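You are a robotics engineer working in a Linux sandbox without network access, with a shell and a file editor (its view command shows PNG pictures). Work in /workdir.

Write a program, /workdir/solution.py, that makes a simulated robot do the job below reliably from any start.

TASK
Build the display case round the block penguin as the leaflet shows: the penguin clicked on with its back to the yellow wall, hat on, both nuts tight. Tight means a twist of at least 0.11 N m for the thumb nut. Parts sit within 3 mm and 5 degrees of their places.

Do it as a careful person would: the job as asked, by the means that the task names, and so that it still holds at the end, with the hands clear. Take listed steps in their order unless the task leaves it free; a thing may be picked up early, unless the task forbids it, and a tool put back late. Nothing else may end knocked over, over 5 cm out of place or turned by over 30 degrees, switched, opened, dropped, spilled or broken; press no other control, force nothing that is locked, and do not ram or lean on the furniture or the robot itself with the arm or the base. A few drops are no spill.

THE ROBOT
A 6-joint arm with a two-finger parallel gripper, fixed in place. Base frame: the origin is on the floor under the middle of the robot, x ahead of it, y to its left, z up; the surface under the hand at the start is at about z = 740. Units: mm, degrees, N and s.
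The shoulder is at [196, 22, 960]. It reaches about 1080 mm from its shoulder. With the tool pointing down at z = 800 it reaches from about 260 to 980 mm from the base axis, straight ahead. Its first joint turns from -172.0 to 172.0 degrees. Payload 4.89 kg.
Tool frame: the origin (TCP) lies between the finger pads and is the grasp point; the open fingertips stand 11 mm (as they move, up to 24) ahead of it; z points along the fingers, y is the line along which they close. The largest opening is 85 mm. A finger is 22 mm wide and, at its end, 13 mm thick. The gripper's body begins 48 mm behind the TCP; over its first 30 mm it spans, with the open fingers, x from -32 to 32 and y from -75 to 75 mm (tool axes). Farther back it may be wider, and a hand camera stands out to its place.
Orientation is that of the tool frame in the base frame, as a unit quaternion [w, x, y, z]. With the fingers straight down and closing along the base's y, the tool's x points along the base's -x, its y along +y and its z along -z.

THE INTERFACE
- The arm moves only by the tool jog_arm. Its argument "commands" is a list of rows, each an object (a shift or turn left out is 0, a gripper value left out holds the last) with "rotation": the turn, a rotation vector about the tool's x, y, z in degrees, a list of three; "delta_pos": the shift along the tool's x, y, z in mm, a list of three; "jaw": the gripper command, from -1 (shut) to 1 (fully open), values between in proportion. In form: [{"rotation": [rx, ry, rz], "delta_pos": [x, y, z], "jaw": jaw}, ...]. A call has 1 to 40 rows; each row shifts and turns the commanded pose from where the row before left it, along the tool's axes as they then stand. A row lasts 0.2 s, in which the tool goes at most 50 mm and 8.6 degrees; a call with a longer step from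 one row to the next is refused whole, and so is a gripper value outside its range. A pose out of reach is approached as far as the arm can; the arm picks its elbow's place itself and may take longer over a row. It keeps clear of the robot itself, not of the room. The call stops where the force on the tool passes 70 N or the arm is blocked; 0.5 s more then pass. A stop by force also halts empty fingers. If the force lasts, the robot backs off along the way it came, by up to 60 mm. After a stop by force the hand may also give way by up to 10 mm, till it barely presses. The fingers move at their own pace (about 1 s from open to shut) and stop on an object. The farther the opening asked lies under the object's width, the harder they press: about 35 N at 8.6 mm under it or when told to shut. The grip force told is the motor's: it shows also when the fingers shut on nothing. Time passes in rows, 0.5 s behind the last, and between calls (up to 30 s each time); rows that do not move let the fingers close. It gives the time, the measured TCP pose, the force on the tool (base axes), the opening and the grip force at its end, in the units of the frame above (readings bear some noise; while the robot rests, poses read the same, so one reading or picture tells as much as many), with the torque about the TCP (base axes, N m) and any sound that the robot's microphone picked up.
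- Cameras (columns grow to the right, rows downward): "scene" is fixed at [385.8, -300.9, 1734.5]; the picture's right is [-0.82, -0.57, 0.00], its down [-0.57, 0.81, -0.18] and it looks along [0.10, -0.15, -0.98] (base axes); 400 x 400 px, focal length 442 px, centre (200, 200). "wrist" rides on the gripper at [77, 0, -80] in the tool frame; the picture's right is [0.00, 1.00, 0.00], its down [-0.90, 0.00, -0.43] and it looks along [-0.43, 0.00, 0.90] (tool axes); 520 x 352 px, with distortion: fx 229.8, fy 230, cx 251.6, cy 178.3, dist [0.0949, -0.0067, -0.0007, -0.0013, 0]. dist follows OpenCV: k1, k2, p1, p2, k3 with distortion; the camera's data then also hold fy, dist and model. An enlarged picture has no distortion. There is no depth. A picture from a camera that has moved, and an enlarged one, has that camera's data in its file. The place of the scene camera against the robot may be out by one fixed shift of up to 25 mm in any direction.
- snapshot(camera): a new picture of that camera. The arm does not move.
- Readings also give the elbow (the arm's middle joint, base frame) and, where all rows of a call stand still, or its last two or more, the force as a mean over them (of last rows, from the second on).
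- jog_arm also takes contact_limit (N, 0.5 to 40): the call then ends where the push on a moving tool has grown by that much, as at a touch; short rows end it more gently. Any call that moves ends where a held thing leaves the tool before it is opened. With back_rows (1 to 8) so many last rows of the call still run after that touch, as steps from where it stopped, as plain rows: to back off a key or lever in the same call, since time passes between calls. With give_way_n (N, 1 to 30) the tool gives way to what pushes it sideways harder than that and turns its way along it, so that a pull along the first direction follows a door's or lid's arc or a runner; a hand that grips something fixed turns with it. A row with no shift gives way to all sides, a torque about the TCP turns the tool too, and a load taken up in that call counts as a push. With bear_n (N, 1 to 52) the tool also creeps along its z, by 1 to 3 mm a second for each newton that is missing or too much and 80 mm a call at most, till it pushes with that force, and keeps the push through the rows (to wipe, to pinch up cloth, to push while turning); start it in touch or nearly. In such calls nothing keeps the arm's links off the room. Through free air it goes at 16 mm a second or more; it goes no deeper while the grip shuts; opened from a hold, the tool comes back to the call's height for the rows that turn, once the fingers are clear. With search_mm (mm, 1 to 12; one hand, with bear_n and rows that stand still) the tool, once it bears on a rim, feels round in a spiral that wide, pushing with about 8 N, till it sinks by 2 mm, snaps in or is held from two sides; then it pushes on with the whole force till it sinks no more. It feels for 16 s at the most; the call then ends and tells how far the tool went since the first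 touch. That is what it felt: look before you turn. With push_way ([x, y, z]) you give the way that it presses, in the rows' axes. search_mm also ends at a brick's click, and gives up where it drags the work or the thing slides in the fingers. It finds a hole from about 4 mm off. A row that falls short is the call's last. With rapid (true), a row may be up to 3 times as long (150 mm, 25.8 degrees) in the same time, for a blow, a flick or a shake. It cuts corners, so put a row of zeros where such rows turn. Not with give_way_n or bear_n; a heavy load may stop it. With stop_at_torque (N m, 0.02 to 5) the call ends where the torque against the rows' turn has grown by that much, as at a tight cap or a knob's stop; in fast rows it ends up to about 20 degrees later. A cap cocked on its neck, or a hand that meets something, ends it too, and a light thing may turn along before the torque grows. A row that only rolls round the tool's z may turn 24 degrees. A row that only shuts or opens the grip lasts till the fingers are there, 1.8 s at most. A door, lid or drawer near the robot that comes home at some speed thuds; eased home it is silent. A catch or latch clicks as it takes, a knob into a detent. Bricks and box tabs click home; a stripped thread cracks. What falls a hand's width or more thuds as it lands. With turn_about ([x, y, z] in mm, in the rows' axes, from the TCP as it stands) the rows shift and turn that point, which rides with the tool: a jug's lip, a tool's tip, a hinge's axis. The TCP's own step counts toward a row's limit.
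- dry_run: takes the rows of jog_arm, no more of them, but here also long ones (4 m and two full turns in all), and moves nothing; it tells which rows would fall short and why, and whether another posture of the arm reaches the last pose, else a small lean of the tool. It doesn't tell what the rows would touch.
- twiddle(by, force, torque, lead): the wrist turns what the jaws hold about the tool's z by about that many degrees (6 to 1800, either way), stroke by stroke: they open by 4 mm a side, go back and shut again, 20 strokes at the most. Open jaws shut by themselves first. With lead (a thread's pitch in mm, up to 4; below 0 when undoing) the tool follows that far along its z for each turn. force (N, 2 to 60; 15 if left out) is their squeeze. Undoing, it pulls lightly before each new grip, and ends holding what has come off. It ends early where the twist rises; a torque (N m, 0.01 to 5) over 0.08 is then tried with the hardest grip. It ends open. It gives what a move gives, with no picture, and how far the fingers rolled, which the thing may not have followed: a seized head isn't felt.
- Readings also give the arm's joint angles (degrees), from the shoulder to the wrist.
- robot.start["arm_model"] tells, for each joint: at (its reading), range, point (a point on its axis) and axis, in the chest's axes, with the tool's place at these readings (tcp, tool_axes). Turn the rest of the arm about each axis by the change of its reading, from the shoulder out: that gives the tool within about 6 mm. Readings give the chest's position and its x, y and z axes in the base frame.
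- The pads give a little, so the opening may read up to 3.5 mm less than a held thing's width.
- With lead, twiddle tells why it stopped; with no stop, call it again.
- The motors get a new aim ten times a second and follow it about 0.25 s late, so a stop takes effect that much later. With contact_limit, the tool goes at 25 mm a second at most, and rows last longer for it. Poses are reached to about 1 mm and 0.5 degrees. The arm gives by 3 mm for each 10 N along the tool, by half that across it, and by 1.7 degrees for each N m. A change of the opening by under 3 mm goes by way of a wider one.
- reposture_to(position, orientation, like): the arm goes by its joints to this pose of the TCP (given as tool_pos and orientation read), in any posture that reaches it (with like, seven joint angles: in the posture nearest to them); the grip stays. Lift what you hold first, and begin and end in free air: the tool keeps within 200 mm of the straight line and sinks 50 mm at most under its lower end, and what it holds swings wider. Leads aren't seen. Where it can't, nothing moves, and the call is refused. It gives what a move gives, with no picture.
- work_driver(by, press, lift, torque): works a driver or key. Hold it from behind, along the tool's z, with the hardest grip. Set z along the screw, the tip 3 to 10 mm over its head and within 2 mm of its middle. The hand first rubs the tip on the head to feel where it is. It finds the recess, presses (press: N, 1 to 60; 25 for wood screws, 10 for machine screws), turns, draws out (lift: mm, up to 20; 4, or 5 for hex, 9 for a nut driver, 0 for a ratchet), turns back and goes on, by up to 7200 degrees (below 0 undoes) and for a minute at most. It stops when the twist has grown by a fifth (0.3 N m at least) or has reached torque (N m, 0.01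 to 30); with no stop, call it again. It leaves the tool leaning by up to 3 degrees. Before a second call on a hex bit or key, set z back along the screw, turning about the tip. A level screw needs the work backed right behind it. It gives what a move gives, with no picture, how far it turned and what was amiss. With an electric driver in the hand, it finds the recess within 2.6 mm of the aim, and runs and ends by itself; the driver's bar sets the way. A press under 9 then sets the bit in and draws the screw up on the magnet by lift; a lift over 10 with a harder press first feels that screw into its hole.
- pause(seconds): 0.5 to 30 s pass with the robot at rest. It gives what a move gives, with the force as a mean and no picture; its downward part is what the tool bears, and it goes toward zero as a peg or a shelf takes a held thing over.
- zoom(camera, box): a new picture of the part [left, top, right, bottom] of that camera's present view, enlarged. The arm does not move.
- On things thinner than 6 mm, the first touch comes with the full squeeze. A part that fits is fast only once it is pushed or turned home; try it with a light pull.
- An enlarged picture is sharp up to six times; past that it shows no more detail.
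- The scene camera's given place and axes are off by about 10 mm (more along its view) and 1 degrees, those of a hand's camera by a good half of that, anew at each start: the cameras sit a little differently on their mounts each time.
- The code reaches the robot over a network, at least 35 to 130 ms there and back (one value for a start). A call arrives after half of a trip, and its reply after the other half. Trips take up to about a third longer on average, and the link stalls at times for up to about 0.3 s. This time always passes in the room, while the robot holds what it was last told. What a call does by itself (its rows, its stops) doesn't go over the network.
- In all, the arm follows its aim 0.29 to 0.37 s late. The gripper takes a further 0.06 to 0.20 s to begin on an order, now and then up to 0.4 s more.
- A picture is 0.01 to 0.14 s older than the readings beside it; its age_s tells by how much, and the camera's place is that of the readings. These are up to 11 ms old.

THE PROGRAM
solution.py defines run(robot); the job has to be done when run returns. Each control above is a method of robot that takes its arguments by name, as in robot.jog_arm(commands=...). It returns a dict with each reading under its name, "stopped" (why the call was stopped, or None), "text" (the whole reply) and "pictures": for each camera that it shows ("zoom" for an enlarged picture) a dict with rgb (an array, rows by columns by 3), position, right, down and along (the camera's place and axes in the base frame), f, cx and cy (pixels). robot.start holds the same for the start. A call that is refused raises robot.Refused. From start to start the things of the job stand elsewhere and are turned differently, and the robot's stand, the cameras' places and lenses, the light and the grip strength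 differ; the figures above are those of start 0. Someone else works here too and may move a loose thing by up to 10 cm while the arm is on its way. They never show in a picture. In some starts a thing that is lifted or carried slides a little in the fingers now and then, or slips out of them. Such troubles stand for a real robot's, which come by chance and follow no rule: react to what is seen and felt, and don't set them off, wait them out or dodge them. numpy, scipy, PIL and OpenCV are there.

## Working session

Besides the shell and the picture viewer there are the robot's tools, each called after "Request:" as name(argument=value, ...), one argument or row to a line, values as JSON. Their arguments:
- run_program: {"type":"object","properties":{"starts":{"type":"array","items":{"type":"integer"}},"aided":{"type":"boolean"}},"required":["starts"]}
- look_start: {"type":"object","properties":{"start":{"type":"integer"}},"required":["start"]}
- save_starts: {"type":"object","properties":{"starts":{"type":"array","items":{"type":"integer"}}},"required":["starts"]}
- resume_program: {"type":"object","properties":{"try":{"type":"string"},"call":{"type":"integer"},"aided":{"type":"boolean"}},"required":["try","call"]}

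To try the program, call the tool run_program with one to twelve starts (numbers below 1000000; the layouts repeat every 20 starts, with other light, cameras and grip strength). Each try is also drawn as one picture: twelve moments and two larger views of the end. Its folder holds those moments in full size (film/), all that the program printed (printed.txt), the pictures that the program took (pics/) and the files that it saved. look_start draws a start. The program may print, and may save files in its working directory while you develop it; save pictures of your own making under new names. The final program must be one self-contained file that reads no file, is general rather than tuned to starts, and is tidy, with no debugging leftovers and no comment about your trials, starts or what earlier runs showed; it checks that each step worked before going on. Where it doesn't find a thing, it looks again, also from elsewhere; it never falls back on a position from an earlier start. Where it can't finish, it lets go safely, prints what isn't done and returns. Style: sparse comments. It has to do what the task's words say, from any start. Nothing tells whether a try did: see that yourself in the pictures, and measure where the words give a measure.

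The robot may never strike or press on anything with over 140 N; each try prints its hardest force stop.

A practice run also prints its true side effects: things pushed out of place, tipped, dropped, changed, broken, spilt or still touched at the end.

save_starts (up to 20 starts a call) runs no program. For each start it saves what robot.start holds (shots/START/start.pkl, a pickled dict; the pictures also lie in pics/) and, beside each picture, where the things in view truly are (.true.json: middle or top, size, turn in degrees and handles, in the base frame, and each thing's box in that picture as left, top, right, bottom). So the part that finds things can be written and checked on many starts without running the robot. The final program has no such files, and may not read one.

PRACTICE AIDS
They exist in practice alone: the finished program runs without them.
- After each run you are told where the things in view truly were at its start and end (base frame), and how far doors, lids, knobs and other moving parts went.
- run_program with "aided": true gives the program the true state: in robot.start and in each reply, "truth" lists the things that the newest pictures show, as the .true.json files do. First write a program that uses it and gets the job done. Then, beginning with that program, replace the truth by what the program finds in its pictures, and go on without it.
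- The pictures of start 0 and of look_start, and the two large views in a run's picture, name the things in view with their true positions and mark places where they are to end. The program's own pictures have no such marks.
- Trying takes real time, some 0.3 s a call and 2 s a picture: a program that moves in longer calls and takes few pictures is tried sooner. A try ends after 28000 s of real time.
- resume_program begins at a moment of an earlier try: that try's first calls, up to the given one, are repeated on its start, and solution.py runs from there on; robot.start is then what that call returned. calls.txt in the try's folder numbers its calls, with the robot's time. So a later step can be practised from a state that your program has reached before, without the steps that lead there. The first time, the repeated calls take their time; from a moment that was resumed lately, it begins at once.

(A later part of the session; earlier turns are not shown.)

```bash
cd /workdir && cat src/e_arm.py src/f_bench.py
```

```text
# ---------------------------------------------------------------- the arm and its camera

DOWN = frame(R=np.diag([-1.0, 1.0, -1.0]))
WRIST_BACK, WRIST_RANGE, SPAN = 242.0, 168.0, 797.0


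class Failed(Exception):
    pass


class Moved(Failed):
    """The plinth is not where it was."""


def facing(p, heading, pitch=0.0):
    """The hand pointing down with its camera looking along heading; pitch raises the view."""
    return shift(*p) @ turn(z=heading) @ DOWN @ turn(y=-pitch)


def raised(T, dz):
    return shift(z=dz) @ T


def lean_of(T):
    return np.degrees(np.arccos(np.clip(-T[2, 2], -1, 1)))


def jaw_for(opening):
    return float(np.clip(opening / 42.5 - 1, -1, 1))


class Arm:
    def __init__(self, robot):
        self.robot = robot
        self.read(robot.start)
        self.aim = self.at.copy()
        model = robot.start['arm_model']
        self.pivot = np.array(model['point'][0][:2])
        self.side = (np.array(model['tcp'][:2]) - self.pivot) @ model['axis'][1][:2]
        self.shoulder_height = robot.start['chest position'][2]

    def read(self, reply):
        w, x, y, z = reply['orientation']
        self.at = frame(reply['tool_pos'], Rotation.from_quat([x, y, z, w]).as_matrix())
        self.opening, self.stopped = reply['grip_width'], reply['stopped']
        self.force, self.squeeze = np.array(reply.get('mean force', reply['force'])), reply['grip_force']
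        self.heard = str(reply.get('heard') or '')
        return reply

    def unrolled(self, p, way):
        """The hand at p, pointing that way, with the last joint at zero."""
        x, y = (p - WRIST_BACK * way)[:2] - self.pivot
        angle = np.arctan2(y, x) - np.arcsin(np.clip(self.side / np.hypot(x, y), -1, 1))
        across = unit(np.cross([-np.sin(angle), np.cos(angle), 0], way))
        return frame(p, np.c_[across, np.cross(way, across), way])

    def roll(self, T):
        return yaw_of(inv(self.unrolled(T[:3, 3], T[:3, 2])) @ T)

    def stretch(self, T):
        """How far the arm's upper two links have to span."""
        wrist = apply(self.unrolled(T[:3, 3], T[:3, 2]), [100, 0, -WRIST_BACK])
        out = np.sqrt(max(((wrist[:2] - self.pivot) ** 2).sum() - self.side ** 2, 0))
        return np.hypot(out, wrist[2] - self.shoulder_height)

    def reaches(self, T):
        return abs(self.roll(T)) < WRIST_RANGE and 200 < self.stretch(T) < SPAN

    def rows(self, start, goal, step):
        """Rows along a straight line, on which the last joint keeps within its range."""
        ends = np.array([[*T[:3, 3], *T[:3, 2], self.roll(T)] for T in (start, goal)])
        for count in itertools.count(int(max(gap(start, goal) / step, np.ptp(ends[:, 6]) / 12)) + 1):
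            poses = [self.unrolled(s[:3], unit(s[3:6])) @ turn(z=s[6]) for s in np.linspace(*ends, count + 1)]
            steps = [inv(a) @ b for a, b in zip(poses, poses[1:])]
            if max(np.linalg.norm(rotvec(D)) for D in steps) < 8.4:
                return [dict(delta_pos=D[:3, 3].tolist(), rotation=rotvec(D).tolist()) for D in steps]

    def move(self, *poses, step=40.0, settle=1, opening=None, **options):
        """Goes through the poses; False if the arm was stopped on the way."""
        rows = [row for a, b in zip((self.aim, *poses), poses) for row in self.rows(a, b, step)]
        rows += [{}] * settle
        if opening is not None:
            rows[0]['jaw'] = jaw_for(opening)
        heard = ''
        for i in range(0, len(rows), 40):
            self.read(self.robot.jog_arm(commands=rows[i:i + 40], **options))
            heard += self.heard
            if self.stopped:
                break
        self.heard = heard
        self.aim = self.at.copy() if self.stopped or 'bear_n' in options else poses[-1].copy()
        return not self.stopped

    def grip(self, opening):
        self.read(self.robot.jog_arm(commands=[dict(jaw=jaw_for(opening)), {}, {}]))


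class Camera:
    """The wrist camera: on_hand is its stated mount, error what calibration adds to that."""

    def __init__(self, robot, arm):
        self.robot, self.arm = robot, arm
        self.lens = robot.start['pictures']['wrist']
        self.on_hand, self.readings = inv(arm.at) @ stated_pose(self.lens), 1
        self.error, self.blank = np.eye(4), View(self.lens, self, arm.opening)

    @property
    def mount(self):
        return self.on_hand @ self.error

    def pose_for(self, target, distance, heading, pitch=0.0):
        """The hand's pose that puts the target on the camera's axis."""
        T = facing((0, 0, 0), heading, pitch)
        return shift(*(target - apply(T @ self.mount, [0, 0, distance]))) @ T

    def preview(self, hand, opening):
        view = copy.copy(self.blank)
        view.stated, view.opening = hand @ self.on_hand, opening
        return view

    def shoot(self, points=None, margin=6.0):
        """An enlarged picture that takes in these points, or the whole view."""
        lens, arm = self.lens, self.arm
        size = np.array(lens['rgb'].shape[1::-1], float)
        low, high = 0 * size, size
        if points is not None:
            X = apply(inv(arm.at @ self.mount), points)
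            X[:, 2] = np.maximum(X[:, 2], 20)
            xy = X[:, :2] / X[:, 2:]
            r2 = np.minimum((xy ** 2).sum(1, keepdims=True), 2)
            uv = xy * (1 + lens['dist'][0] * r2 + lens['dist'][1] * r2 ** 2) * lens['f'] + [lens['cx'], lens['cy']]
            pad = margin * lens['f'] / X[:, 2:]
            low, high = np.clip((uv - pad).min(0), 0, size), np.clip((uv + pad).max(0), 0, size)
        half = size / 2 * np.clip(((high - low) / size).max(), 1 / 6, 0.96)
        middle = np.clip((low + high) / 2, half, size - half)
        reply = self.robot.zoom(camera='wrist', box=[int(round(v)) for v in (*(middle - half), *(middle + half))])
        view = View(reply['pictures']['zoom'], self, arm.opening)
        if self.readings < 12:
            self.readings += 1
            D = inv(view.hand) @ arm.at
            self.on_hand = frame(-D[:3, 3] / self.readings, rot(-rotvec(D) / self.readings)) @ self.on_hand
        arm.aim = view.hand  # a picture tells the hand's pose more finely than the arm's readings do
        return view


# ---------------------------------------------------------------- keeping track of what is where

ALOFT, OPEN = 175.0, 85
SYMMETRY = {PLINTH: 360, PENGUIN: 360, HAT: 90, POST: 90, PANE: 180, LID: 90, NUT: 15}
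FACES = [rot(v) for v in ([0, 0, 0], [90, 0, 0], [-90, 0, 0], [0, 90, 0], [0, -90, 0], [180, 0, 0])]
RESTS = {PLINTH: [], PENGUIN: [1, 2, 3, 4, 5], HAT: [1, 5], POST: [1], PANE: [1], LID: [5], NUT: [1, 5]}
SEARCH_ORDER = [LID, PLINTH, HAT, PENGUIN, NUT, POST, PANE]


def attitudes(model, fallen):
    """The ways the model may stand, and with fallen also lie."""
    return ([rot([0, 0, yaw]) for yaw in range(0, SYMMETRY[model], 15)]
            + [rot([0, 0, yaw]) @ FACES[k] for k in RESTS[model] * fallen for yaw in range(0, 360, 15)])


def level_pivot(model, T):
    """The model's middle with the base's axes, in the model's frame."""
    return inv(T) @ shift(*apply(T, model.centre))


class Part:
    def __init__(self, name, model, seat=None, entry=0.0):
        """seat is its place on the plinth, entry the height above that at which it engages."""
        self.name, self.model, self.seat, self.entry = name, model, seat, entry
        self.T, self.placed, self.fallen = None, False, False


class Bench:
    def __init__(self, robot):
        self.robot, self.arm = robot, Arm(robot)
        self.camera = Camera(robot, self.arm)
        self.plinth = Part('plinth', PLINTH)
        sides = dict(left=-CORNER, right=CORNER)
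        self.parts = [
            Part('penguin', PENGUIN, shift(z=FLOOR), PEG), Part('hat', HAT, shift(z=FLOOR + HEAD), PEG),
            *[Part(f'{side} post', POST, shift(x, -CORNER, BASE), ROD_TOP - BASE) for side, x in sides.items()],
            *[Part(f'{side} pane', PANE, shift(x, 0, BASE) @ turn(z=90), POST_TOP - BASE) for side, x in sides.items()],
            Part('front pane', PANE, shift(0, -CORNER, BASE), POST_TOP - BASE),
            Part('lid', LID, shift(z=POST_TOP), ROD_TOP - POST_TOP),
            *[Part(f'{side} nut', NUT, shift(x, -CORNER, LID_TOP), ROD_TOP - LID_TOP) for side, x in sides.items()]]
        self.lid = self.parts[-3]
        self.board = self.white = None
        self.held = self.hold = None

    def things(self, *without):
        return [(RACKS, self.board)] + [(p.model, p.T) for p in (self.plinth, *self.parts)
                                        if p.T is not None and p is not self.held and p not in without]

    def load(self, hand):
        return [(self.held.model, hand @ self.hold)] if self.held else []

    def blockers(self, hand, *without):
        return [t for t in self.things(*without) + self.load(hand) * (self.held not in without) if t[0] is not PANE]

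    def set_pose(self, part, T):
        if part is self.plinth and part.T is not None:
            for p in self.parts:
                if p.placed:
                    p.T = T @ inv(part.T) @ p.T
        part.T = T

    def case(self):
        return CLOSED if self.lid.placed else PLINTH

    def stations(self, model):
        return [self.board @ shift(*p) for p in {POST: PINS, PANE: SLOTS}.get(model, [])]

    # ------------------------------------------------------------ getting about

    def aloft(self, T, extra=0.0):
        lowest = min(apply(U, m.corners)[:, 2].min() for m, U in [(hand_model(0), T), *self.load(T)])
        T = raised(T, max(0, self.board[2, 3] + ALOFT + extra - lowest))
        for _ in range(12):
            if self.arm.stretch(T) > SPAN:
                T = shift(*-10 * unit(T[:2, 3])) @ T
        return T

    def possible(self, T, opening):
        """Whether the arm reaches the pose and keeps off the table and what stands round the board."""
        wrist = self.arm.unrolled(T[:3, 3], T[:3, 2])
        P = np.vstack([apply(T, hand_model(opening).skin), apply(wrist, WRIST.corners)])
        return self.arm.reaches(T) and (KEEP_OUT.depth(apply(inv(self.board), P)).min(0) > [2.3, 2.3, 5, 5]).all()

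    def first_possible(self, poses):
        return itertools.islice((T for T in poses if self.possible(T, OPEN)), 1)

    def travel(self, goal, opening=None):
        arm = self.arm
        extra = 25.0 * (arm.aim[:3, 2] @ goal[:3, 2] < 0.9 and self.held is not None)
        up, over = self.aloft(arm.aim, extra), self.aloft(goal, extra)
        if not (arm.move(up, step=20, settle=0) and arm.move(over, settle=3, opening=opening)
                and (gap(over, goal) < 0.1 or arm.move(goal, step=5, contact_limit=8))):
            raise Failed(arm.stopped)

    def view_pose(self, target, heading, pitch, distance=200.0):
        T = self.camera.pose_for(target, distance, heading, pitch)
        way = (T @ self.camera.mount)[:3, 2]
        return shift(*way * (self.aloft(T)[2, 3] - T[2, 3] + 0.2) / way[2]) @ T

    def look(self, T, points=None, margin=6.0):
        self.travel(T, None if self.held else OPEN)
        return self.camera.shoot(points, margin)

    def sight(self, hand, opening, model, T, others):
        return len(visible_edges(model, T, self.camera.preview(hand, opening), others, 'board')[0])

    def close_views(self, part, points, margin):
        """Two pictures of the part from ways that differ and are little hidden."""
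        T, opening = part.T, round(self.arm.opening) if self.held else OPEN
        middle = apply(T, part.model.centre)
        poses = [self.view_pose(middle, heading, pitch) for heading in range(0, 360, 30) for pitch in (-14, 6)]
        poses = [U for U in poses if self.possible(U, opening)]
        seen = np.array([self.sight(U, opening, part.model, T, self.blockers(U, part)) for U in poses], float)
        views = []
        while len(views) < 2 and poses:
            rolls = np.array([abs(self.arm.roll(U) - self.arm.roll(self.arm.aim)) for U in poses])
            views.append(self.look(poses[np.argmax(seen * (1 - rolls / 900))], points, margin))
            other = [(U @ self.camera.mount)[:3, 2] @ views[-1].pose[:3, 2] < 0.88 for U in poses]
            poses, seen = list(itertools.compress(poses, other)), seen[other]
        if not views:
            raise Failed(f'the {part.name} is out of reach')
        return views

    # ------------------------------------------------------------ finding things

    def find_board(self):
        scene, level = self.robot.start['pictures']['scene'], 748.0
        middle = scene['position'] + scene['along'] * (level - scene['position'][2]) / scene['along'][2]
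        heading = np.degrees(np.arctan2(middle[1], middle[0]))
        for aside in (0, 200, -200):
            target = apply(shift(*middle) @ turn(z=heading), [-50, aside, 0])
            self.arm.move(self.camera.pose_for(target, 480, heading, -14), settle=3, opening=OPEN)
            view = self.camera.shoot()
            score, self.board = match_board(Shades(view, guess_white(view)), target)
            if score > 0.3:
                spots = view.project(apply(self.board, lattice(range(-280, 281, 20), range(-140, 141, 20))))
                self.white = np.median(sample(view.smooth, spots)[view.inside(spots)], axis=0)
                views = self.wide_views(0)
                fit = fit_edges(BOARD, self.board, views, [10, 10, 8, 0, 0, 2], 20, ground='wood')
                self.board = fit_edges(BOARD, fit.T, views, [4, 4, 4, 0, 0, 1], 8, ground='wood').T
                if fit.good(0.35):
                    return views
        raise Failed('the work board was not found')

    def wide_views(self, attempt):
        heading, y = [(90, 30), (-60, -30), (-120, -30), (30, 0), (150, 0)][attempt % 5]
        views = []
        for x in (-220, 0, 220):
            poses = [self.view_pose(apply(self.board, [x, y, 0]), yaw_of(self.board) + h, -14, 350)
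                     for h in (heading, heading + 30, heading - 30, 90)]
            views += [self.look(T) for T in self.first_possible(poses)]
        return views

    def spots(self, xs, ys):
        """Points of a lattice in the board's frame, on the board or on the table beside it."""
        P = lattice(xs, ys).reshape(-1, 3)
        P[(np.abs(P[:, :2]) > BOARD_HALF).any(1), 2] = -BOARD_THICK
        return apply(self.board, P)

    def shades(self, views, known):
        return [Shades(v, self.white, known, self.load(v.hand)) for v in views]

    def shape(self, part):
        """The part's model; for the plinth, with what is already on it."""
        on = [p for p in self.parts if p.placed and p.model is not PANE and part is self.plinth]
        solids = [Solid(apply(p.seat, s.points), s.colour) for p in on for s in p.model.solids]
        return Model(part.model.solids + solids, 1e3) if on else part.model

    def survey(self, views, missing=None, not_at=()):
        """Searches the pictures for every loose part that is not where it was."""
        loose = [p for p in (self.plinth, *self.parts) if not p.placed and p is not self.held]
        loose.sort(key=lambda p: SEARCH_ORDER.index(p.model))
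        known, lost = [], []
        for part in loose:
            model, faint = self.shape(part), part.model in (POST, PANE)
            if part.T is not None and part is not missing and (
                    faint or likeness(model, part.T[None], self.shades(views, known))[0] > 0.6):
                known.append((model, part.T))
            else:
                lost.append((part, model))
        for part, model in lost:
            step, side = model.radius / 4.5, 420 if part.fallen else 335
            spots = self.spots(np.arange(-side, side, step), np.arange(-200, 176, step))
            for T in not_at if part is missing else ():
                spots = spots[np.linalg.norm((spots - apply(T, model.centre))[:, :2], axis=1) > model.radius]
            found = search(model, attitudes(part.model, part.fallen), spots, self.shades(views, known), 8)
            if found and found[0][0] > 0.3:
                self.set_pose(part, found[0][1])
                known.append((model, part.T))

    def rest(self, model, T):
        """The pose laid flat on the board or the table if it is nearly so, else None."""
        up = T[:3, np.abs(T[2, :3]).argmax()]
        middle, lean = shift(*apply(T, model.centre)), np.degrees(np.cross(up * np.sign(up[2]), [0, 0, 1]))
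        T = middle @ turn(*lean) @ inv(middle) @ T
        height = apply(T, model.corners)[:, 2].min() - self.board[2, 3]
        height += BOARD_THICK * (height < -BOARD_THICK / 2)
        propped = np.degrees(BOARD_THICK / 2 / model.half[:2].max())
        return raised(T, -height) if np.linalg.norm(lean) < max(0.55 * propped, 3) and abs(height) < 2.5 else None

    def measure(self, part, starts, views):
        """The best edge fit from any of these poses."""
        model, others, fits = part.model, self.blockers(views[0].hand, part, self.held), []
        for T in starts:
            pivot = level_pivot(model, T)
            fit = fit_edges(model, T, views, [3, 3, 2, 3, 3, 4], 5, pivot, others)
            fits.append(fit_edges(model, fit.T, views, [1, 1, 1, 2, 2, 2], 2, pivot, others))
        fit = max(fits, key=Fit.merit)
        flat = self.rest(model, fit.T)
        if flat is not None and not (model is PANE and tilt_of(flat) < 45):
            fit = fit_edges(model, flat, views, [1, 1, 0.3, 0, 0, 2], 2, level_pivot(model, flat), others)
        return fit

    def examine(self, part):
        """Looks closely where the part is thought to be; True if it is there."""
        views = self.close_views(part, apply(part.T, part.model.corners), 22)
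        fit = self.measure(part, [part.T], views)
        if not fit.good(0.8) or part.model is PENGUIN:
            model, x, y = self.shape(part), *apply(inv(self.board) @ part.T, part.model.centre)[:2]
            near = np.arange(-2, 2.1, 0.25) * 14
            shades = self.shades(views, self.things(part, *(self.parts if part is self.plinth else [])))
            found = search(model, attitudes(part.model, part.fallen), self.spots(x + near, y + near), shades, 5, 8)
            fit = self.measure(part, [fit.T] + [T for _, T in found], views)
        if fit.good(0.5):
            self.set_pose(part, fit.T)
        return fit.good(0.5)

    def track_plinth(self, views):
        """Follows the plinth as it is nudged."""
        plinth = self.plinth
        others = self.blockers(views[0].hand, plinth, *[self.lid] * self.lid.placed)
        fit = fit_edges(self.case(), plinth.T, views, [0.7, 0.7, 0, 0, 0, 0.5], 1.5, others=others)
        if not fit.good(0.7, 30):
            wider = fit_edges(self.case(), plinth.T, views, [2, 2, 0, 0, 0, 1.5], 5, others=others)
            fit = wider if wider.merit() > 1.25 * fit.merit() else fit
        if fit.good(0.5, 30):
            self.set_pose(plinth, fit.T)
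        elif fit.count > 30 * fit.share or not fit.count:
            raise Moved('the plinth has moved')

    def locate(self, part):
        not_at = []
        for attempt in range(5):
            if part.T is not None and self.examine(part):
                return
            not_at += [part.T] * (attempt > 0 and part.T is not None)
            part.fallen |= attempt > 1
            self.survey(self.wide_views(attempt), part, not_at)
        raise Failed(f'the {part.name} was not found')

    def calibrate(self, wide):
        """Corrects the camera's mount from pictures of the plinth taken in many attitudes."""
        plinth, views = self.plinth, []
        middle = apply(plinth.T, [0, 0, 55])
        outward = np.degrees(np.arctan2(middle[1], middle[0]))
        for heading, pitch, aside in ((0, 22, 0), (0, -26, 0), (-80, -22, 90), (-80, 12, -70), (-150, -5, 0),
                                      (80, -22, -90), (100, 12, 50)):
            poses = [self.aloft(self.view_pose(middle, outward + heading + h, pitch) @ shift(y=aside))
                     for h in (0, 25, -25, 50, -50)]
            views += [self.look(T, apply(plinth.T, PLINTH.corners), 18) for T in self.first_possible(poses)]
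        others = self.blockers(None, plinth)
        fits = [(fit_edges(PLINTH, plinth.T, [v], [8, 8, 8, 0, 0, 3], 18, others=others), v) for v in views]
        fits = [(fit.T, v) for fit, v in fits if fit.good(0.6, 200)]
        if len(fits) < 4:
            return False
        # each picture shows the plinth displaced by the mount's error, turned as the camera is
        A = np.vstack([np.c_[np.eye(3), -v.pose[:3, :3]] for _, v in fits] + [0.1 * np.eye(6)[3:]])
        x = np.linalg.lstsq(A, np.concatenate([T[:3, 3] for T, _ in fits] + [np.zeros(3)]), rcond=None)[0]
        self.camera.error, T = shift(*x[3:]), frame(x[:3], fits[0][0][:3, :3])
        for reach in (6, 1.5):
            fit = fit_edges(PLINTH, T, [v for _, v in fits], [6, 6, 8, 0, 0, 3], reach, others=others, calibrate=True)
            T = fit.T
        if not fit.good(0.65, 500):
            self.camera.error = np.eye(4)
            return False
        plinth.T, self.board[2, 3] = T, T[2, 3]
        for reach in (12, 4):
            self.board = fit_edges(BOARD, self.board, wide, [5, 5, 0, 0, 0, 1], reach, ground='wood').T
        return True

    def reset_parts(self):
        stations = {model: iter(self.stations(model)) for model in SYMMETRY}
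        for part in self.parts:
            part.T = next(stations[part.model], None)

    def take_stock(self):
        views, not_at = self.find_board(), []
        for attempt in range(1, 5):
            self.reset_parts()
            self.survey(views, self.plinth, not_at[1:])
            if self.plinth.T is not None and self.calibrate(views):
                self.reset_parts()
                return self.survey(views)
            not_at += [self.plinth.T] * (self.plinth.T is not None)
            views = self.wide_views(attempt)
        raise Failed('the plinth was not found')
```

```bash
cd /workdir && cat src/g_job.py
```

```text
# ---------------------------------------------------------------- the job

class Pinch:
    """Two opposite faces of a part, by their half length and span of height, and where to take them."""

    def __init__(self, headings, width, half, span, tips, aside=0.0, cost=0.0):
        self.headings, self.width, self.tips, self.cost = headings, width, tips, cost
        self.asides = sorted({0, aside, -aside})
        self.face = lattice(np.linspace(-half, half, 13), np.linspace(*span, 25)).reshape(-1, 3)[:, [0, 2, 1]]


SQUARE, ROUND = range(0, 360, 90), range(0, 360, 15)
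PINCHES = {
    PENGUIN: [Pinch((90, 270), 33, 16, (43, 66), (45.5, 50), 6), Pinch((0, 180), 33, 16, (10, 66), (55.5, 20), 6, 4)],
    HAT: [Pinch(SQUARE, 33, 16, (0, 18), (3.5, 6, 9, -1), 6)],
    POST: [Pinch(SQUARE, 18, 8, (0, 100), (64, 76, 82))],
    PANE: [Pinch((0, 180), 3, 40, (0, 99), (71, 78), 15)],
    LID: [Pinch(ROUND, 26, 1, (5, 27), (8.5, 14))],
    NUT: [Pinch(ROUND, 22, 1, (3, 14), (3.3, 5.5, 8.5, -3), 5)]}
LEANS = [0] + [s * a for a in (8, 16, 24, 34, 45, 56, 67, 112, 124, 135, 146) for s in (-1, 1)]
STEEPEST = 68.0
NUDGES = [(0, 0), (0, 0), (1.2, 0), (-1.2, 0), (0, 1.2), (0, -1.2)]
BRICKS, BRICK_SQUEEZE, FULL_SQUEEZE_MM = (PENGUIN, HAT), 24.0, 8.6
TWIST, LEAD = 0.17, 1.5


class Grip:
    """A pose of the hand in a part's frame, and the part's width there."""

    def __init__(self, pose, width, cost):
        self.pose, self.width, self.cost = pose, width, cost


@functools.cache
def grips(model):
    """All grips that lay the pads well on the part, the plainest first."""
    found = []
    for pinch in PINCHES[model]:
        reach = tip_reach(pinch.width)
        for (k, z), x, lean in itertools.product(enumerate(pinch.tips), pinch.asides, LEANS):
            G = shift(x, 0, z + 6) @ turn(y=lean) @ shift(z=reach - 6) @ DOWN
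            P = apply(inv(G), pinch.face)
            covered = P[(np.abs(P[:, 0]) < 10) & (P[:, 2] < reach)]
            shut = clearance(hand_model(pinch.width + 3), turn(z=pinch.headings[0]) @ G, [(model, np.eye(4))], 1)
            if len(covered) and np.ptp(covered, axis=0).max() > 5 and shut > 0.5:
                cost = pinch.cost + 0.1 * min(abs(lean), 180 - abs(lean)) + (lean != 0) + 0.9 * (x != 0) + 2.0 * k
                found += [Grip(turn(z=heading) @ G, pinch.width, cost) for heading in pinch.headings]
    return sorted(found, key=lambda g: g.cost)


def overlap(model, hold, width):
    """How far the fingertips reach over a part so held."""
    return tip_reach(width) - apply(hold, model.corners)[:, 2].min()


class Choice:
    def __init__(self, merit, what, opening):
        self.merit, self.what, self.opening = merit, what, opening


class Job(Bench):
    def __init__(self, robot):
        super().__init__(robot)
        self.first_hold = self.width = None
        self.arm.grip(0)
        self.strength = self.arm.squeeze

    # ------------------------------------------------------------ planning

    def room(self, part, hand, T, width, margins, enough):
        """The best opening for the hand round the part at T, by the room that it leaves."""
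        if lean_of(hand) > STEEPEST or not self.possible(hand, width):
            return None
        others, best = self.things(part), None
        back = hand @ shift(z=-overlap(part.model, inv(hand) @ T, width) - 12)
        if not self.possible(back, width + margins[0]):
            return None
        for k, opening in enumerate(width + m for m in margins):
            model, room = hand_model(opening), enough
            if best and best.merit >= enough - k:
                break
            if not self.possible(hand, opening) or clearance(model, hand, [(part.model, T)], 1) < 0.9:
                continue
            for U in [hand] + [back, raised(hand, 25), raised(back, 40)] * int(lean_of(hand) > 5):
                room = clearance(model, U, others, room)
            room = clearance(WRIST, self.arm.unrolled(hand[:3, 3], hand[:3, 2]), others, room + 10) - 10
            if room > 0.8 and (best is None or room - k > best.merit):
                best = Choice(room - k, hand, opening)
        return best

    def seats(self, part):
        turns = [turn(z=yaw) for yaw in range(0, 360, SYMMETRY[part.model] * (2 if part.model is NUT else 1))]
        return [self.plinth.T @ part.seat @ U for U in turns]

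    def parking(self, part):
        """Free places where the part can stand upright."""
        model, others = part.model, self.things(part)
        if model in (POST, PANE):
            free = [T for T in self.stations(model) if clearance(model, T, others[1:], 5) > 4]
            return [T @ turn(z=yaw) for T in free for yaw in range(0, 360, SYMMETRY[model])]
        spots = [self.board @ shift(*p) for p in lattice(range(-240, 241, 30), range(-90, 91, 30)).reshape(-1, 3)]
        room = [clearance(model, T, others, 70) - gap(T, self.arm.aim) / 30 for T in spots]
        return [spots[k] @ turn(z=yaw) for k in np.argsort(room)[-3:] for yaw in range(0, 360, 45)]

    def best_goal(self, part, hold, width, goals, on_plinth):
        best = None
        if hold[2, 2] > 0:  # taken from below, the part can only be laid on its side
            side = max((turn(*s * 90 * hold[1, :3]) for s in (-1, 1)), key=lambda U: -(U @ inv(hold))[2, 2])
            side = raised(side, -apply(side, part.model.corners)[:, 2].min())
            goals = [T @ side for T in goals if not on_plinth]
        for goal in goals:
            hand = goal @ inv(hold)
            if on_plinth and part.model is NUT and (lean_of(hand) > 4 or abs(hold[0, 3]) > 2):
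                continue
            choice = self.room(part, hand, goal, width, (11, 7), 4)
            if choice:
                above = raised(hand, part.entry + 4)
                others = self.blockers(above, self.plinth, part) + [(part.model, above @ hold)]
                seen = on_plinth and self.sight(above, choice.opening, self.case(), self.plinth.T, others)
                merit = choice.merit + min(seen / 150, 1) - abs(self.arm.roll(hand)) / (60 if part.model is NUT else 200)
                if best is None or merit > best.merit:
                    best = Choice(merit, goal, choice.opening)
        return best

    def plan(self, part):
        """The best grip that leads to the part's seat, or else to a place where it can be taken anew."""
        for on_plinth in (True, False):
            goals, best = self.seats(part) if on_plinth else self.parking(part), None
            for grip in grips(part.model):
                if best and 13 - grip.cost < best.merit + 0.4:
                    break
                if grip.pose[2, 2] > 0 and (on_plinth or part.T[2, 2] > -0.6):
                    continue
                take = self.room(part, part.T @ grip.pose, part.T, grip.width, (18, 12, 7), 8)
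                if take and (best is None or take.merit + 5 - grip.cost > best.merit + 0.4):
                    put = self.best_goal(part, inv(grip.pose), grip.width, goals, on_plinth)
                    if put and (best is None or take.merit + put.merit - grip.cost > best.merit):
                        best = Choice(take.merit + put.merit - grip.cost, grip, take.opening)
            if best:
                return best
        raise Failed(f'the {part.name} cannot be grasped')

    # ------------------------------------------------------------ taking a part

    def pick(self, part, choice):
        arm, model, G, width = self.arm, part.model, choice.what.pose, choice.what.width
        self.travel(part.T @ G @ shift(z=-overlap(model, inv(G), width) - 12), choice.opening)
        view = self.camera.shoot(apply(part.T, model.corners))
        fit = fit_edges(model, part.T, [view], [1, 1, 0, 0, 0, 0.7], 3, level_pivot(model, part.T),
                        self.blockers(view.hand, part))
        if not fit.good(0.4, 15):
            raise Failed(f'the {part.name} is no longer where it was')
        part.T = fit.T
        if not arm.move(part.T @ G, step=4, settle=2, contact_limit=6) and gap(arm.at, part.T @ G) > 2:
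            raise Failed(f'the hand met something beside the {part.name}')
        before = inv(arm.at) @ part.T
        arm.grip(width - FULL_SQUEEZE_MM * BRICK_SQUEEZE / self.strength if model in BRICKS else 0)
        self.held, self.width, self.hold = part, width, shift(*(before - inv(G))[:3, 3] * [1, 0, 1]) @ inv(G)
        if not self.holding():
            self.held = None
            arm.grip(choice.opening)
            raise Failed(f'the fingers missed the {part.name}')
        view = self.camera.shoot(apply(part.T, model.corners))
        fit = self.fit_hold(view, view.hand @ self.hold, [0.8, 0.3, 0.1, 0.2, 0.15, 2 if model is LID else 0.5], 2.5)
        self.first_hold = self.hold = inv(view.hand) @ fit.T if fit.good(0.5, 15) else self.hold
        way = part.T[:3, 2] if tilt_of(part.T) < 5 and part.T[2, 2] > 0 else np.array([0, 0, 1])
        if not arm.move(shift(*way * 28) @ arm.aim, step=4, contact_limit=15):
            raise Failed(f'the {part.name} would not lift')

    def holding(self):
        return max(self.width - 3, 1.2) < self.arm.opening < self.width + 3 and self.arm.squeeze > 6

    def fit_hold(self, view, T, sigma, reach):
        pivot = inv(T) @ view.hand @ shift(z=8)
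        return fit_edges(self.held.model, T, [view], sigma, reach, pivot, self.blockers(view.hand, self.held), None)

    def check_hold(self, view, doubt=False):
        """Finds whether the part has slid or swung in the fingers; a swing takes more to believe."""
        model, first, last = self.held.model, view.hand @ self.first_hold, view.hand @ self.hold
        across = 0.12 + max(tilt_of(self.first_hold), lean_of(view.hand)) / 25
        starts = [last] + [raised(first, -d) for d in np.arange(4, overlap(model, self.first_hold, self.width), 7)]
        best = self.fit_hold(view, last, [0.1, 0.3, 0.3, 0.1, 0.1, 0.3], 1.5)
        for swing, gain in [(0.1, 1.1)] + [(3, 1.08 if doubt else 1.35)] * (model is not NUT):
            if best.share ** 2 * gain < 1:
                fit = max((self.fit_hold(view, T, [across, 0.3, 3, 0.2, swing, 0.5], 6) for T in starts), key=Fit.merit)
                best = fit if fit.merit() > gain * best.merit() else best
        if best.good(0.4, 12):
            self.hold = inv(view.hand) @ best.T
        return best

    # ------------------------------------------------------------ fitting a part

    def observe(self, doubt=False):
        """Takes a picture and brings the held part's and the plinth's poses up to date."""
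        part = self.held
        if not self.holding():
            raise Failed(f'the {part.name} slipped out')
        view = self.camera.shoot(np.vstack([apply(self.arm.at @ self.hold @ U, part.model.corners)
                                            for U in (np.eye(4), shift(z=-12))] + [apply(self.plinth.T, PLINTH.corners)]))
        self.check_hold(view, doubt)
        self.track_plinth([view])

    def offset(self, place):
        """The held part's pose in the frame of its place on the plinth."""
        return inv(self.plinth.T @ place) @ self.arm.aim @ self.hold

    def line_up(self, place, height, doubt):
        """Brings the held part's lower end over its place."""
        for _ in range(3):
            self.arm.move(raised(self.plinth.T @ place, height) @ inv(self.hold), step=3, settle=3, contact_limit=5)
            self.observe(doubt)
            miss = self.offset(place)
            if np.hypot(*miss[:2, 3]) < 0.7 and abs(miss[2, 3] - height) < 3 and np.linalg.norm(rotvec(miss)) < 1.2:
                return

    def sink(self, place, height, limit):
        """Lowers the held part to that height over its place; False if it met something first."""
        depth = self.offset(place)[2, 3] - height
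        return self.arm.move(raised(self.arm.aim, -depth), step=4 if depth > 30 else 1.2, contact_limit=limit)

    def click_home(self, place):
        for limit in (12, 20, 28):
            if 'snap' not in self.arm.heard:
                self.sink(place, -2 - limit / 3, limit)
        if 'snap' in self.arm.heard:
            return True
        self.observe()
        return self.offset(place)[2, 3] < 1.5

    def slide_home(self, part, place):
        """Slides a post or pane down; its foot is leant outward, to pass the edge of the case's floor."""
        if not self.sink(place, FLOOR - BASE + 6, 8) and not self.sink(place, FLOOR - BASE + 6, 14):
            return False
        top = self.plinth.T @ shift(*part.seat[:2, 3], POST_TOP)
        upright = raised(self.arm.aim, FLOOR - BASE + 4 - self.offset(place)[2, 3])
        for angle in (0.4, 1.0, 1.8):
            lean = turn(*angle * np.cross(unit(part.seat[:3, 3] * [1, 1, 0]), [0, 0, 1]))
            self.arm.move(top @ lean @ inv(top) @ upright, step=2, contact_limit=10)
            self.sink(place, -3, 4)
            if self.offset(place)[2, 3] < 2:
                break
        return True

    def enter(self, part, place, limit):
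        """Feels the part into its place and presses it home; False if it stands on a rim."""
        if part.model is NUT:
            return not self.sink(place, part.entry - 6, 4)
        if not self.sink(place, part.entry - 7, limit) and self.offset(place)[2, 3] > part.entry - 3.5:
            return False
        if part.model in BRICKS:
            return self.click_home(place)
        if part.model is not LID:
            return self.slide_home(part, place)
        for limit in (8, 14):
            self.sink(place, -5, limit)
            if self.offset(place)[2, 3] < 2.5:
                break
        return self.offset(place)[2, 3] < 6

    def insert(self, part, goal):
        arm, place = self.arm, inv(self.plinth.T) @ goal
        self.travel(raised(goal, part.entry + 28 + 70 * (part.model is PENGUIN)) @ inv(self.hold))
        self.observe()
        for attempt, nudge in enumerate(NUDGES):
            self.line_up(place @ shift(*nudge), part.entry + 4, attempt > 0)
            if self.enter(part, place, 8 if part.model in BRICKS else 6 if attempt else 4):
                return True
            arm.move(raised(arm.aim, part.entry + 4 - self.offset(place)[2, 3]), step=3, contact_limit=8)
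        return False

    def release(self, opening):
        arm, part = self.arm, self.held
        if arm.force[2] > 4:
            arm.move(raised(arm.aim, arm.force[2] / 4), step=3)
        part.T, self.held = arm.aim @ self.hold, None
        arm.grip(opening)
        arm.move(arm.aim @ shift(z=-overlap(part.model, self.hold, self.width) - 12), step=5, contact_limit=6)

    def set_down(self, part):
        put = self.best_goal(part, self.hold, self.width, self.parking(part), False)
        if put is None:
            raise Failed(f'there is no place to put the {part.name} down')
        self.travel(raised(put.what, 50) @ inv(self.hold))
        self.check_hold(self.camera.shoot(apply(self.arm.at @ self.hold, part.model.corners), 15))
        self.arm.move(raised(put.what, 24) @ inv(self.hold), step=4, contact_limit=5)
        self.arm.move(raised(put.what, -4) @ inv(self.hold), step=1.5, contact_limit=3)
        self.release(put.opening)

    def tighten(self, part):
        arm = self.arm
        for _ in range(8):
            arm.read(self.robot.twiddle(by=1200, force=15, torque=TWIST, lead=LEAD))
            arm.aim, self.held, stopped = arm.at.copy(), None, arm.stopped or ''
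            seat = self.plinth.T @ part.seat
            view = self.camera.shoot(apply(seat, NUT.corners), 16)
            fit = max((fit_edges(NUT, raised(seat, z), [view], [0.5, 0.5, 2, 0, 0, 0], 3, ground='dark')
                       for z in (0, 3, 6, 9, 12)), key=Fit.merit)
            if not fit.good(0.55, 15) or 'nothing' in stopped:
                part.T, part.fallen = None, True
                raise Failed(f'the {part.name} did not take the thread')
            part.T = fit.T
            if 'rose to the torque' in stopped and (inv(seat) @ fit.T)[2, 3] < 2.5:
                arm.move(raised(arm.aim, 25), step=5, contact_limit=6)
                return
            tips = max(fit.T[2, 3] + 1, seat[2, 3] + 5)
            hand = arm.unrolled(np.r_[fit.T[:2, 3], tips + tip_reach(22)], DOWN[:3, 2])
            arm.move(hand @ turn(z=arm.roll(arm.aim)), step=2, settle=2, contact_limit=5)
        raise Failed(f'the {part.name} did not get tight')

    def inspect(self, part):
        """Whether the part is seen to sit in its place."""
        views = self.close_views(part, np.vstack([apply(p.T, p.model.corners) for p in (part, self.plinth)]), 6)
        self.track_plinth(views)
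        seat = min(self.seats(part), key=lambda T: np.linalg.norm(rotvec(inv(T) @ part.T)))
        fit = fit_edges(part.model, seat, views, [0.7, 0.7, 2, 0.7, 0.7, 2], 4, others=self.blockers(None, part),
                        ground='dark' if part.model is NUT else None)
        miss = inv(seat) @ fit.T
        part.placed = fit.good(0.4, 15) and np.linalg.norm(miss[:3, 3]) < 2.5 and np.linalg.norm(rotvec(miss)) < 4.5
        if part.placed:
            part.T = seat
        return part.placed

    def recover(self, part):
        arm = self.arm
        if self.held and not self.holding():
            self.held, part.T, part.fallen = None, None, True
        if self.aloft(arm.aim)[2, 3] > arm.aim[2, 3] + 1:
            arm.move(raised(arm.aim, 40) if self.held else arm.aim @ shift(z=-40), step=4, contact_limit=10)

    def assemble(self, part):
        for attempt in range(4):
            try:
                if not self.held:
                    self.locate(part)
                    self.pick(part, self.plan(part))
                put = self.best_goal(part, self.hold, self.width, self.seats(part), True)
                if put is None or not self.insert(part, put.what):
                    self.set_down(part)
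                    continue
                if part.model is NUT:
                    self.tighten(part)
                else:
                    self.release(put.opening)
                if self.inspect(part):
                    return
            except Moved:
                self.recover(part)
                self.locate(self.plinth)
            except Failed as trouble:
                print(f'{part.name}: {trouble}')
                self.recover(part)
                if 'not found' in str(trouble):
                    break
        raise Failed(f'the {part.name} could not be fitted')


def run(robot):
    job = Job(robot)
    try:
        job.take_stock()
        for part in job.parts:
            job.assemble(part)
        print('The case is built.')
    except Failed as trouble:
        print(f'Stopped: {trouble}. Not done:', ', '.join(p.name for p in job.parts if not p.placed))
```

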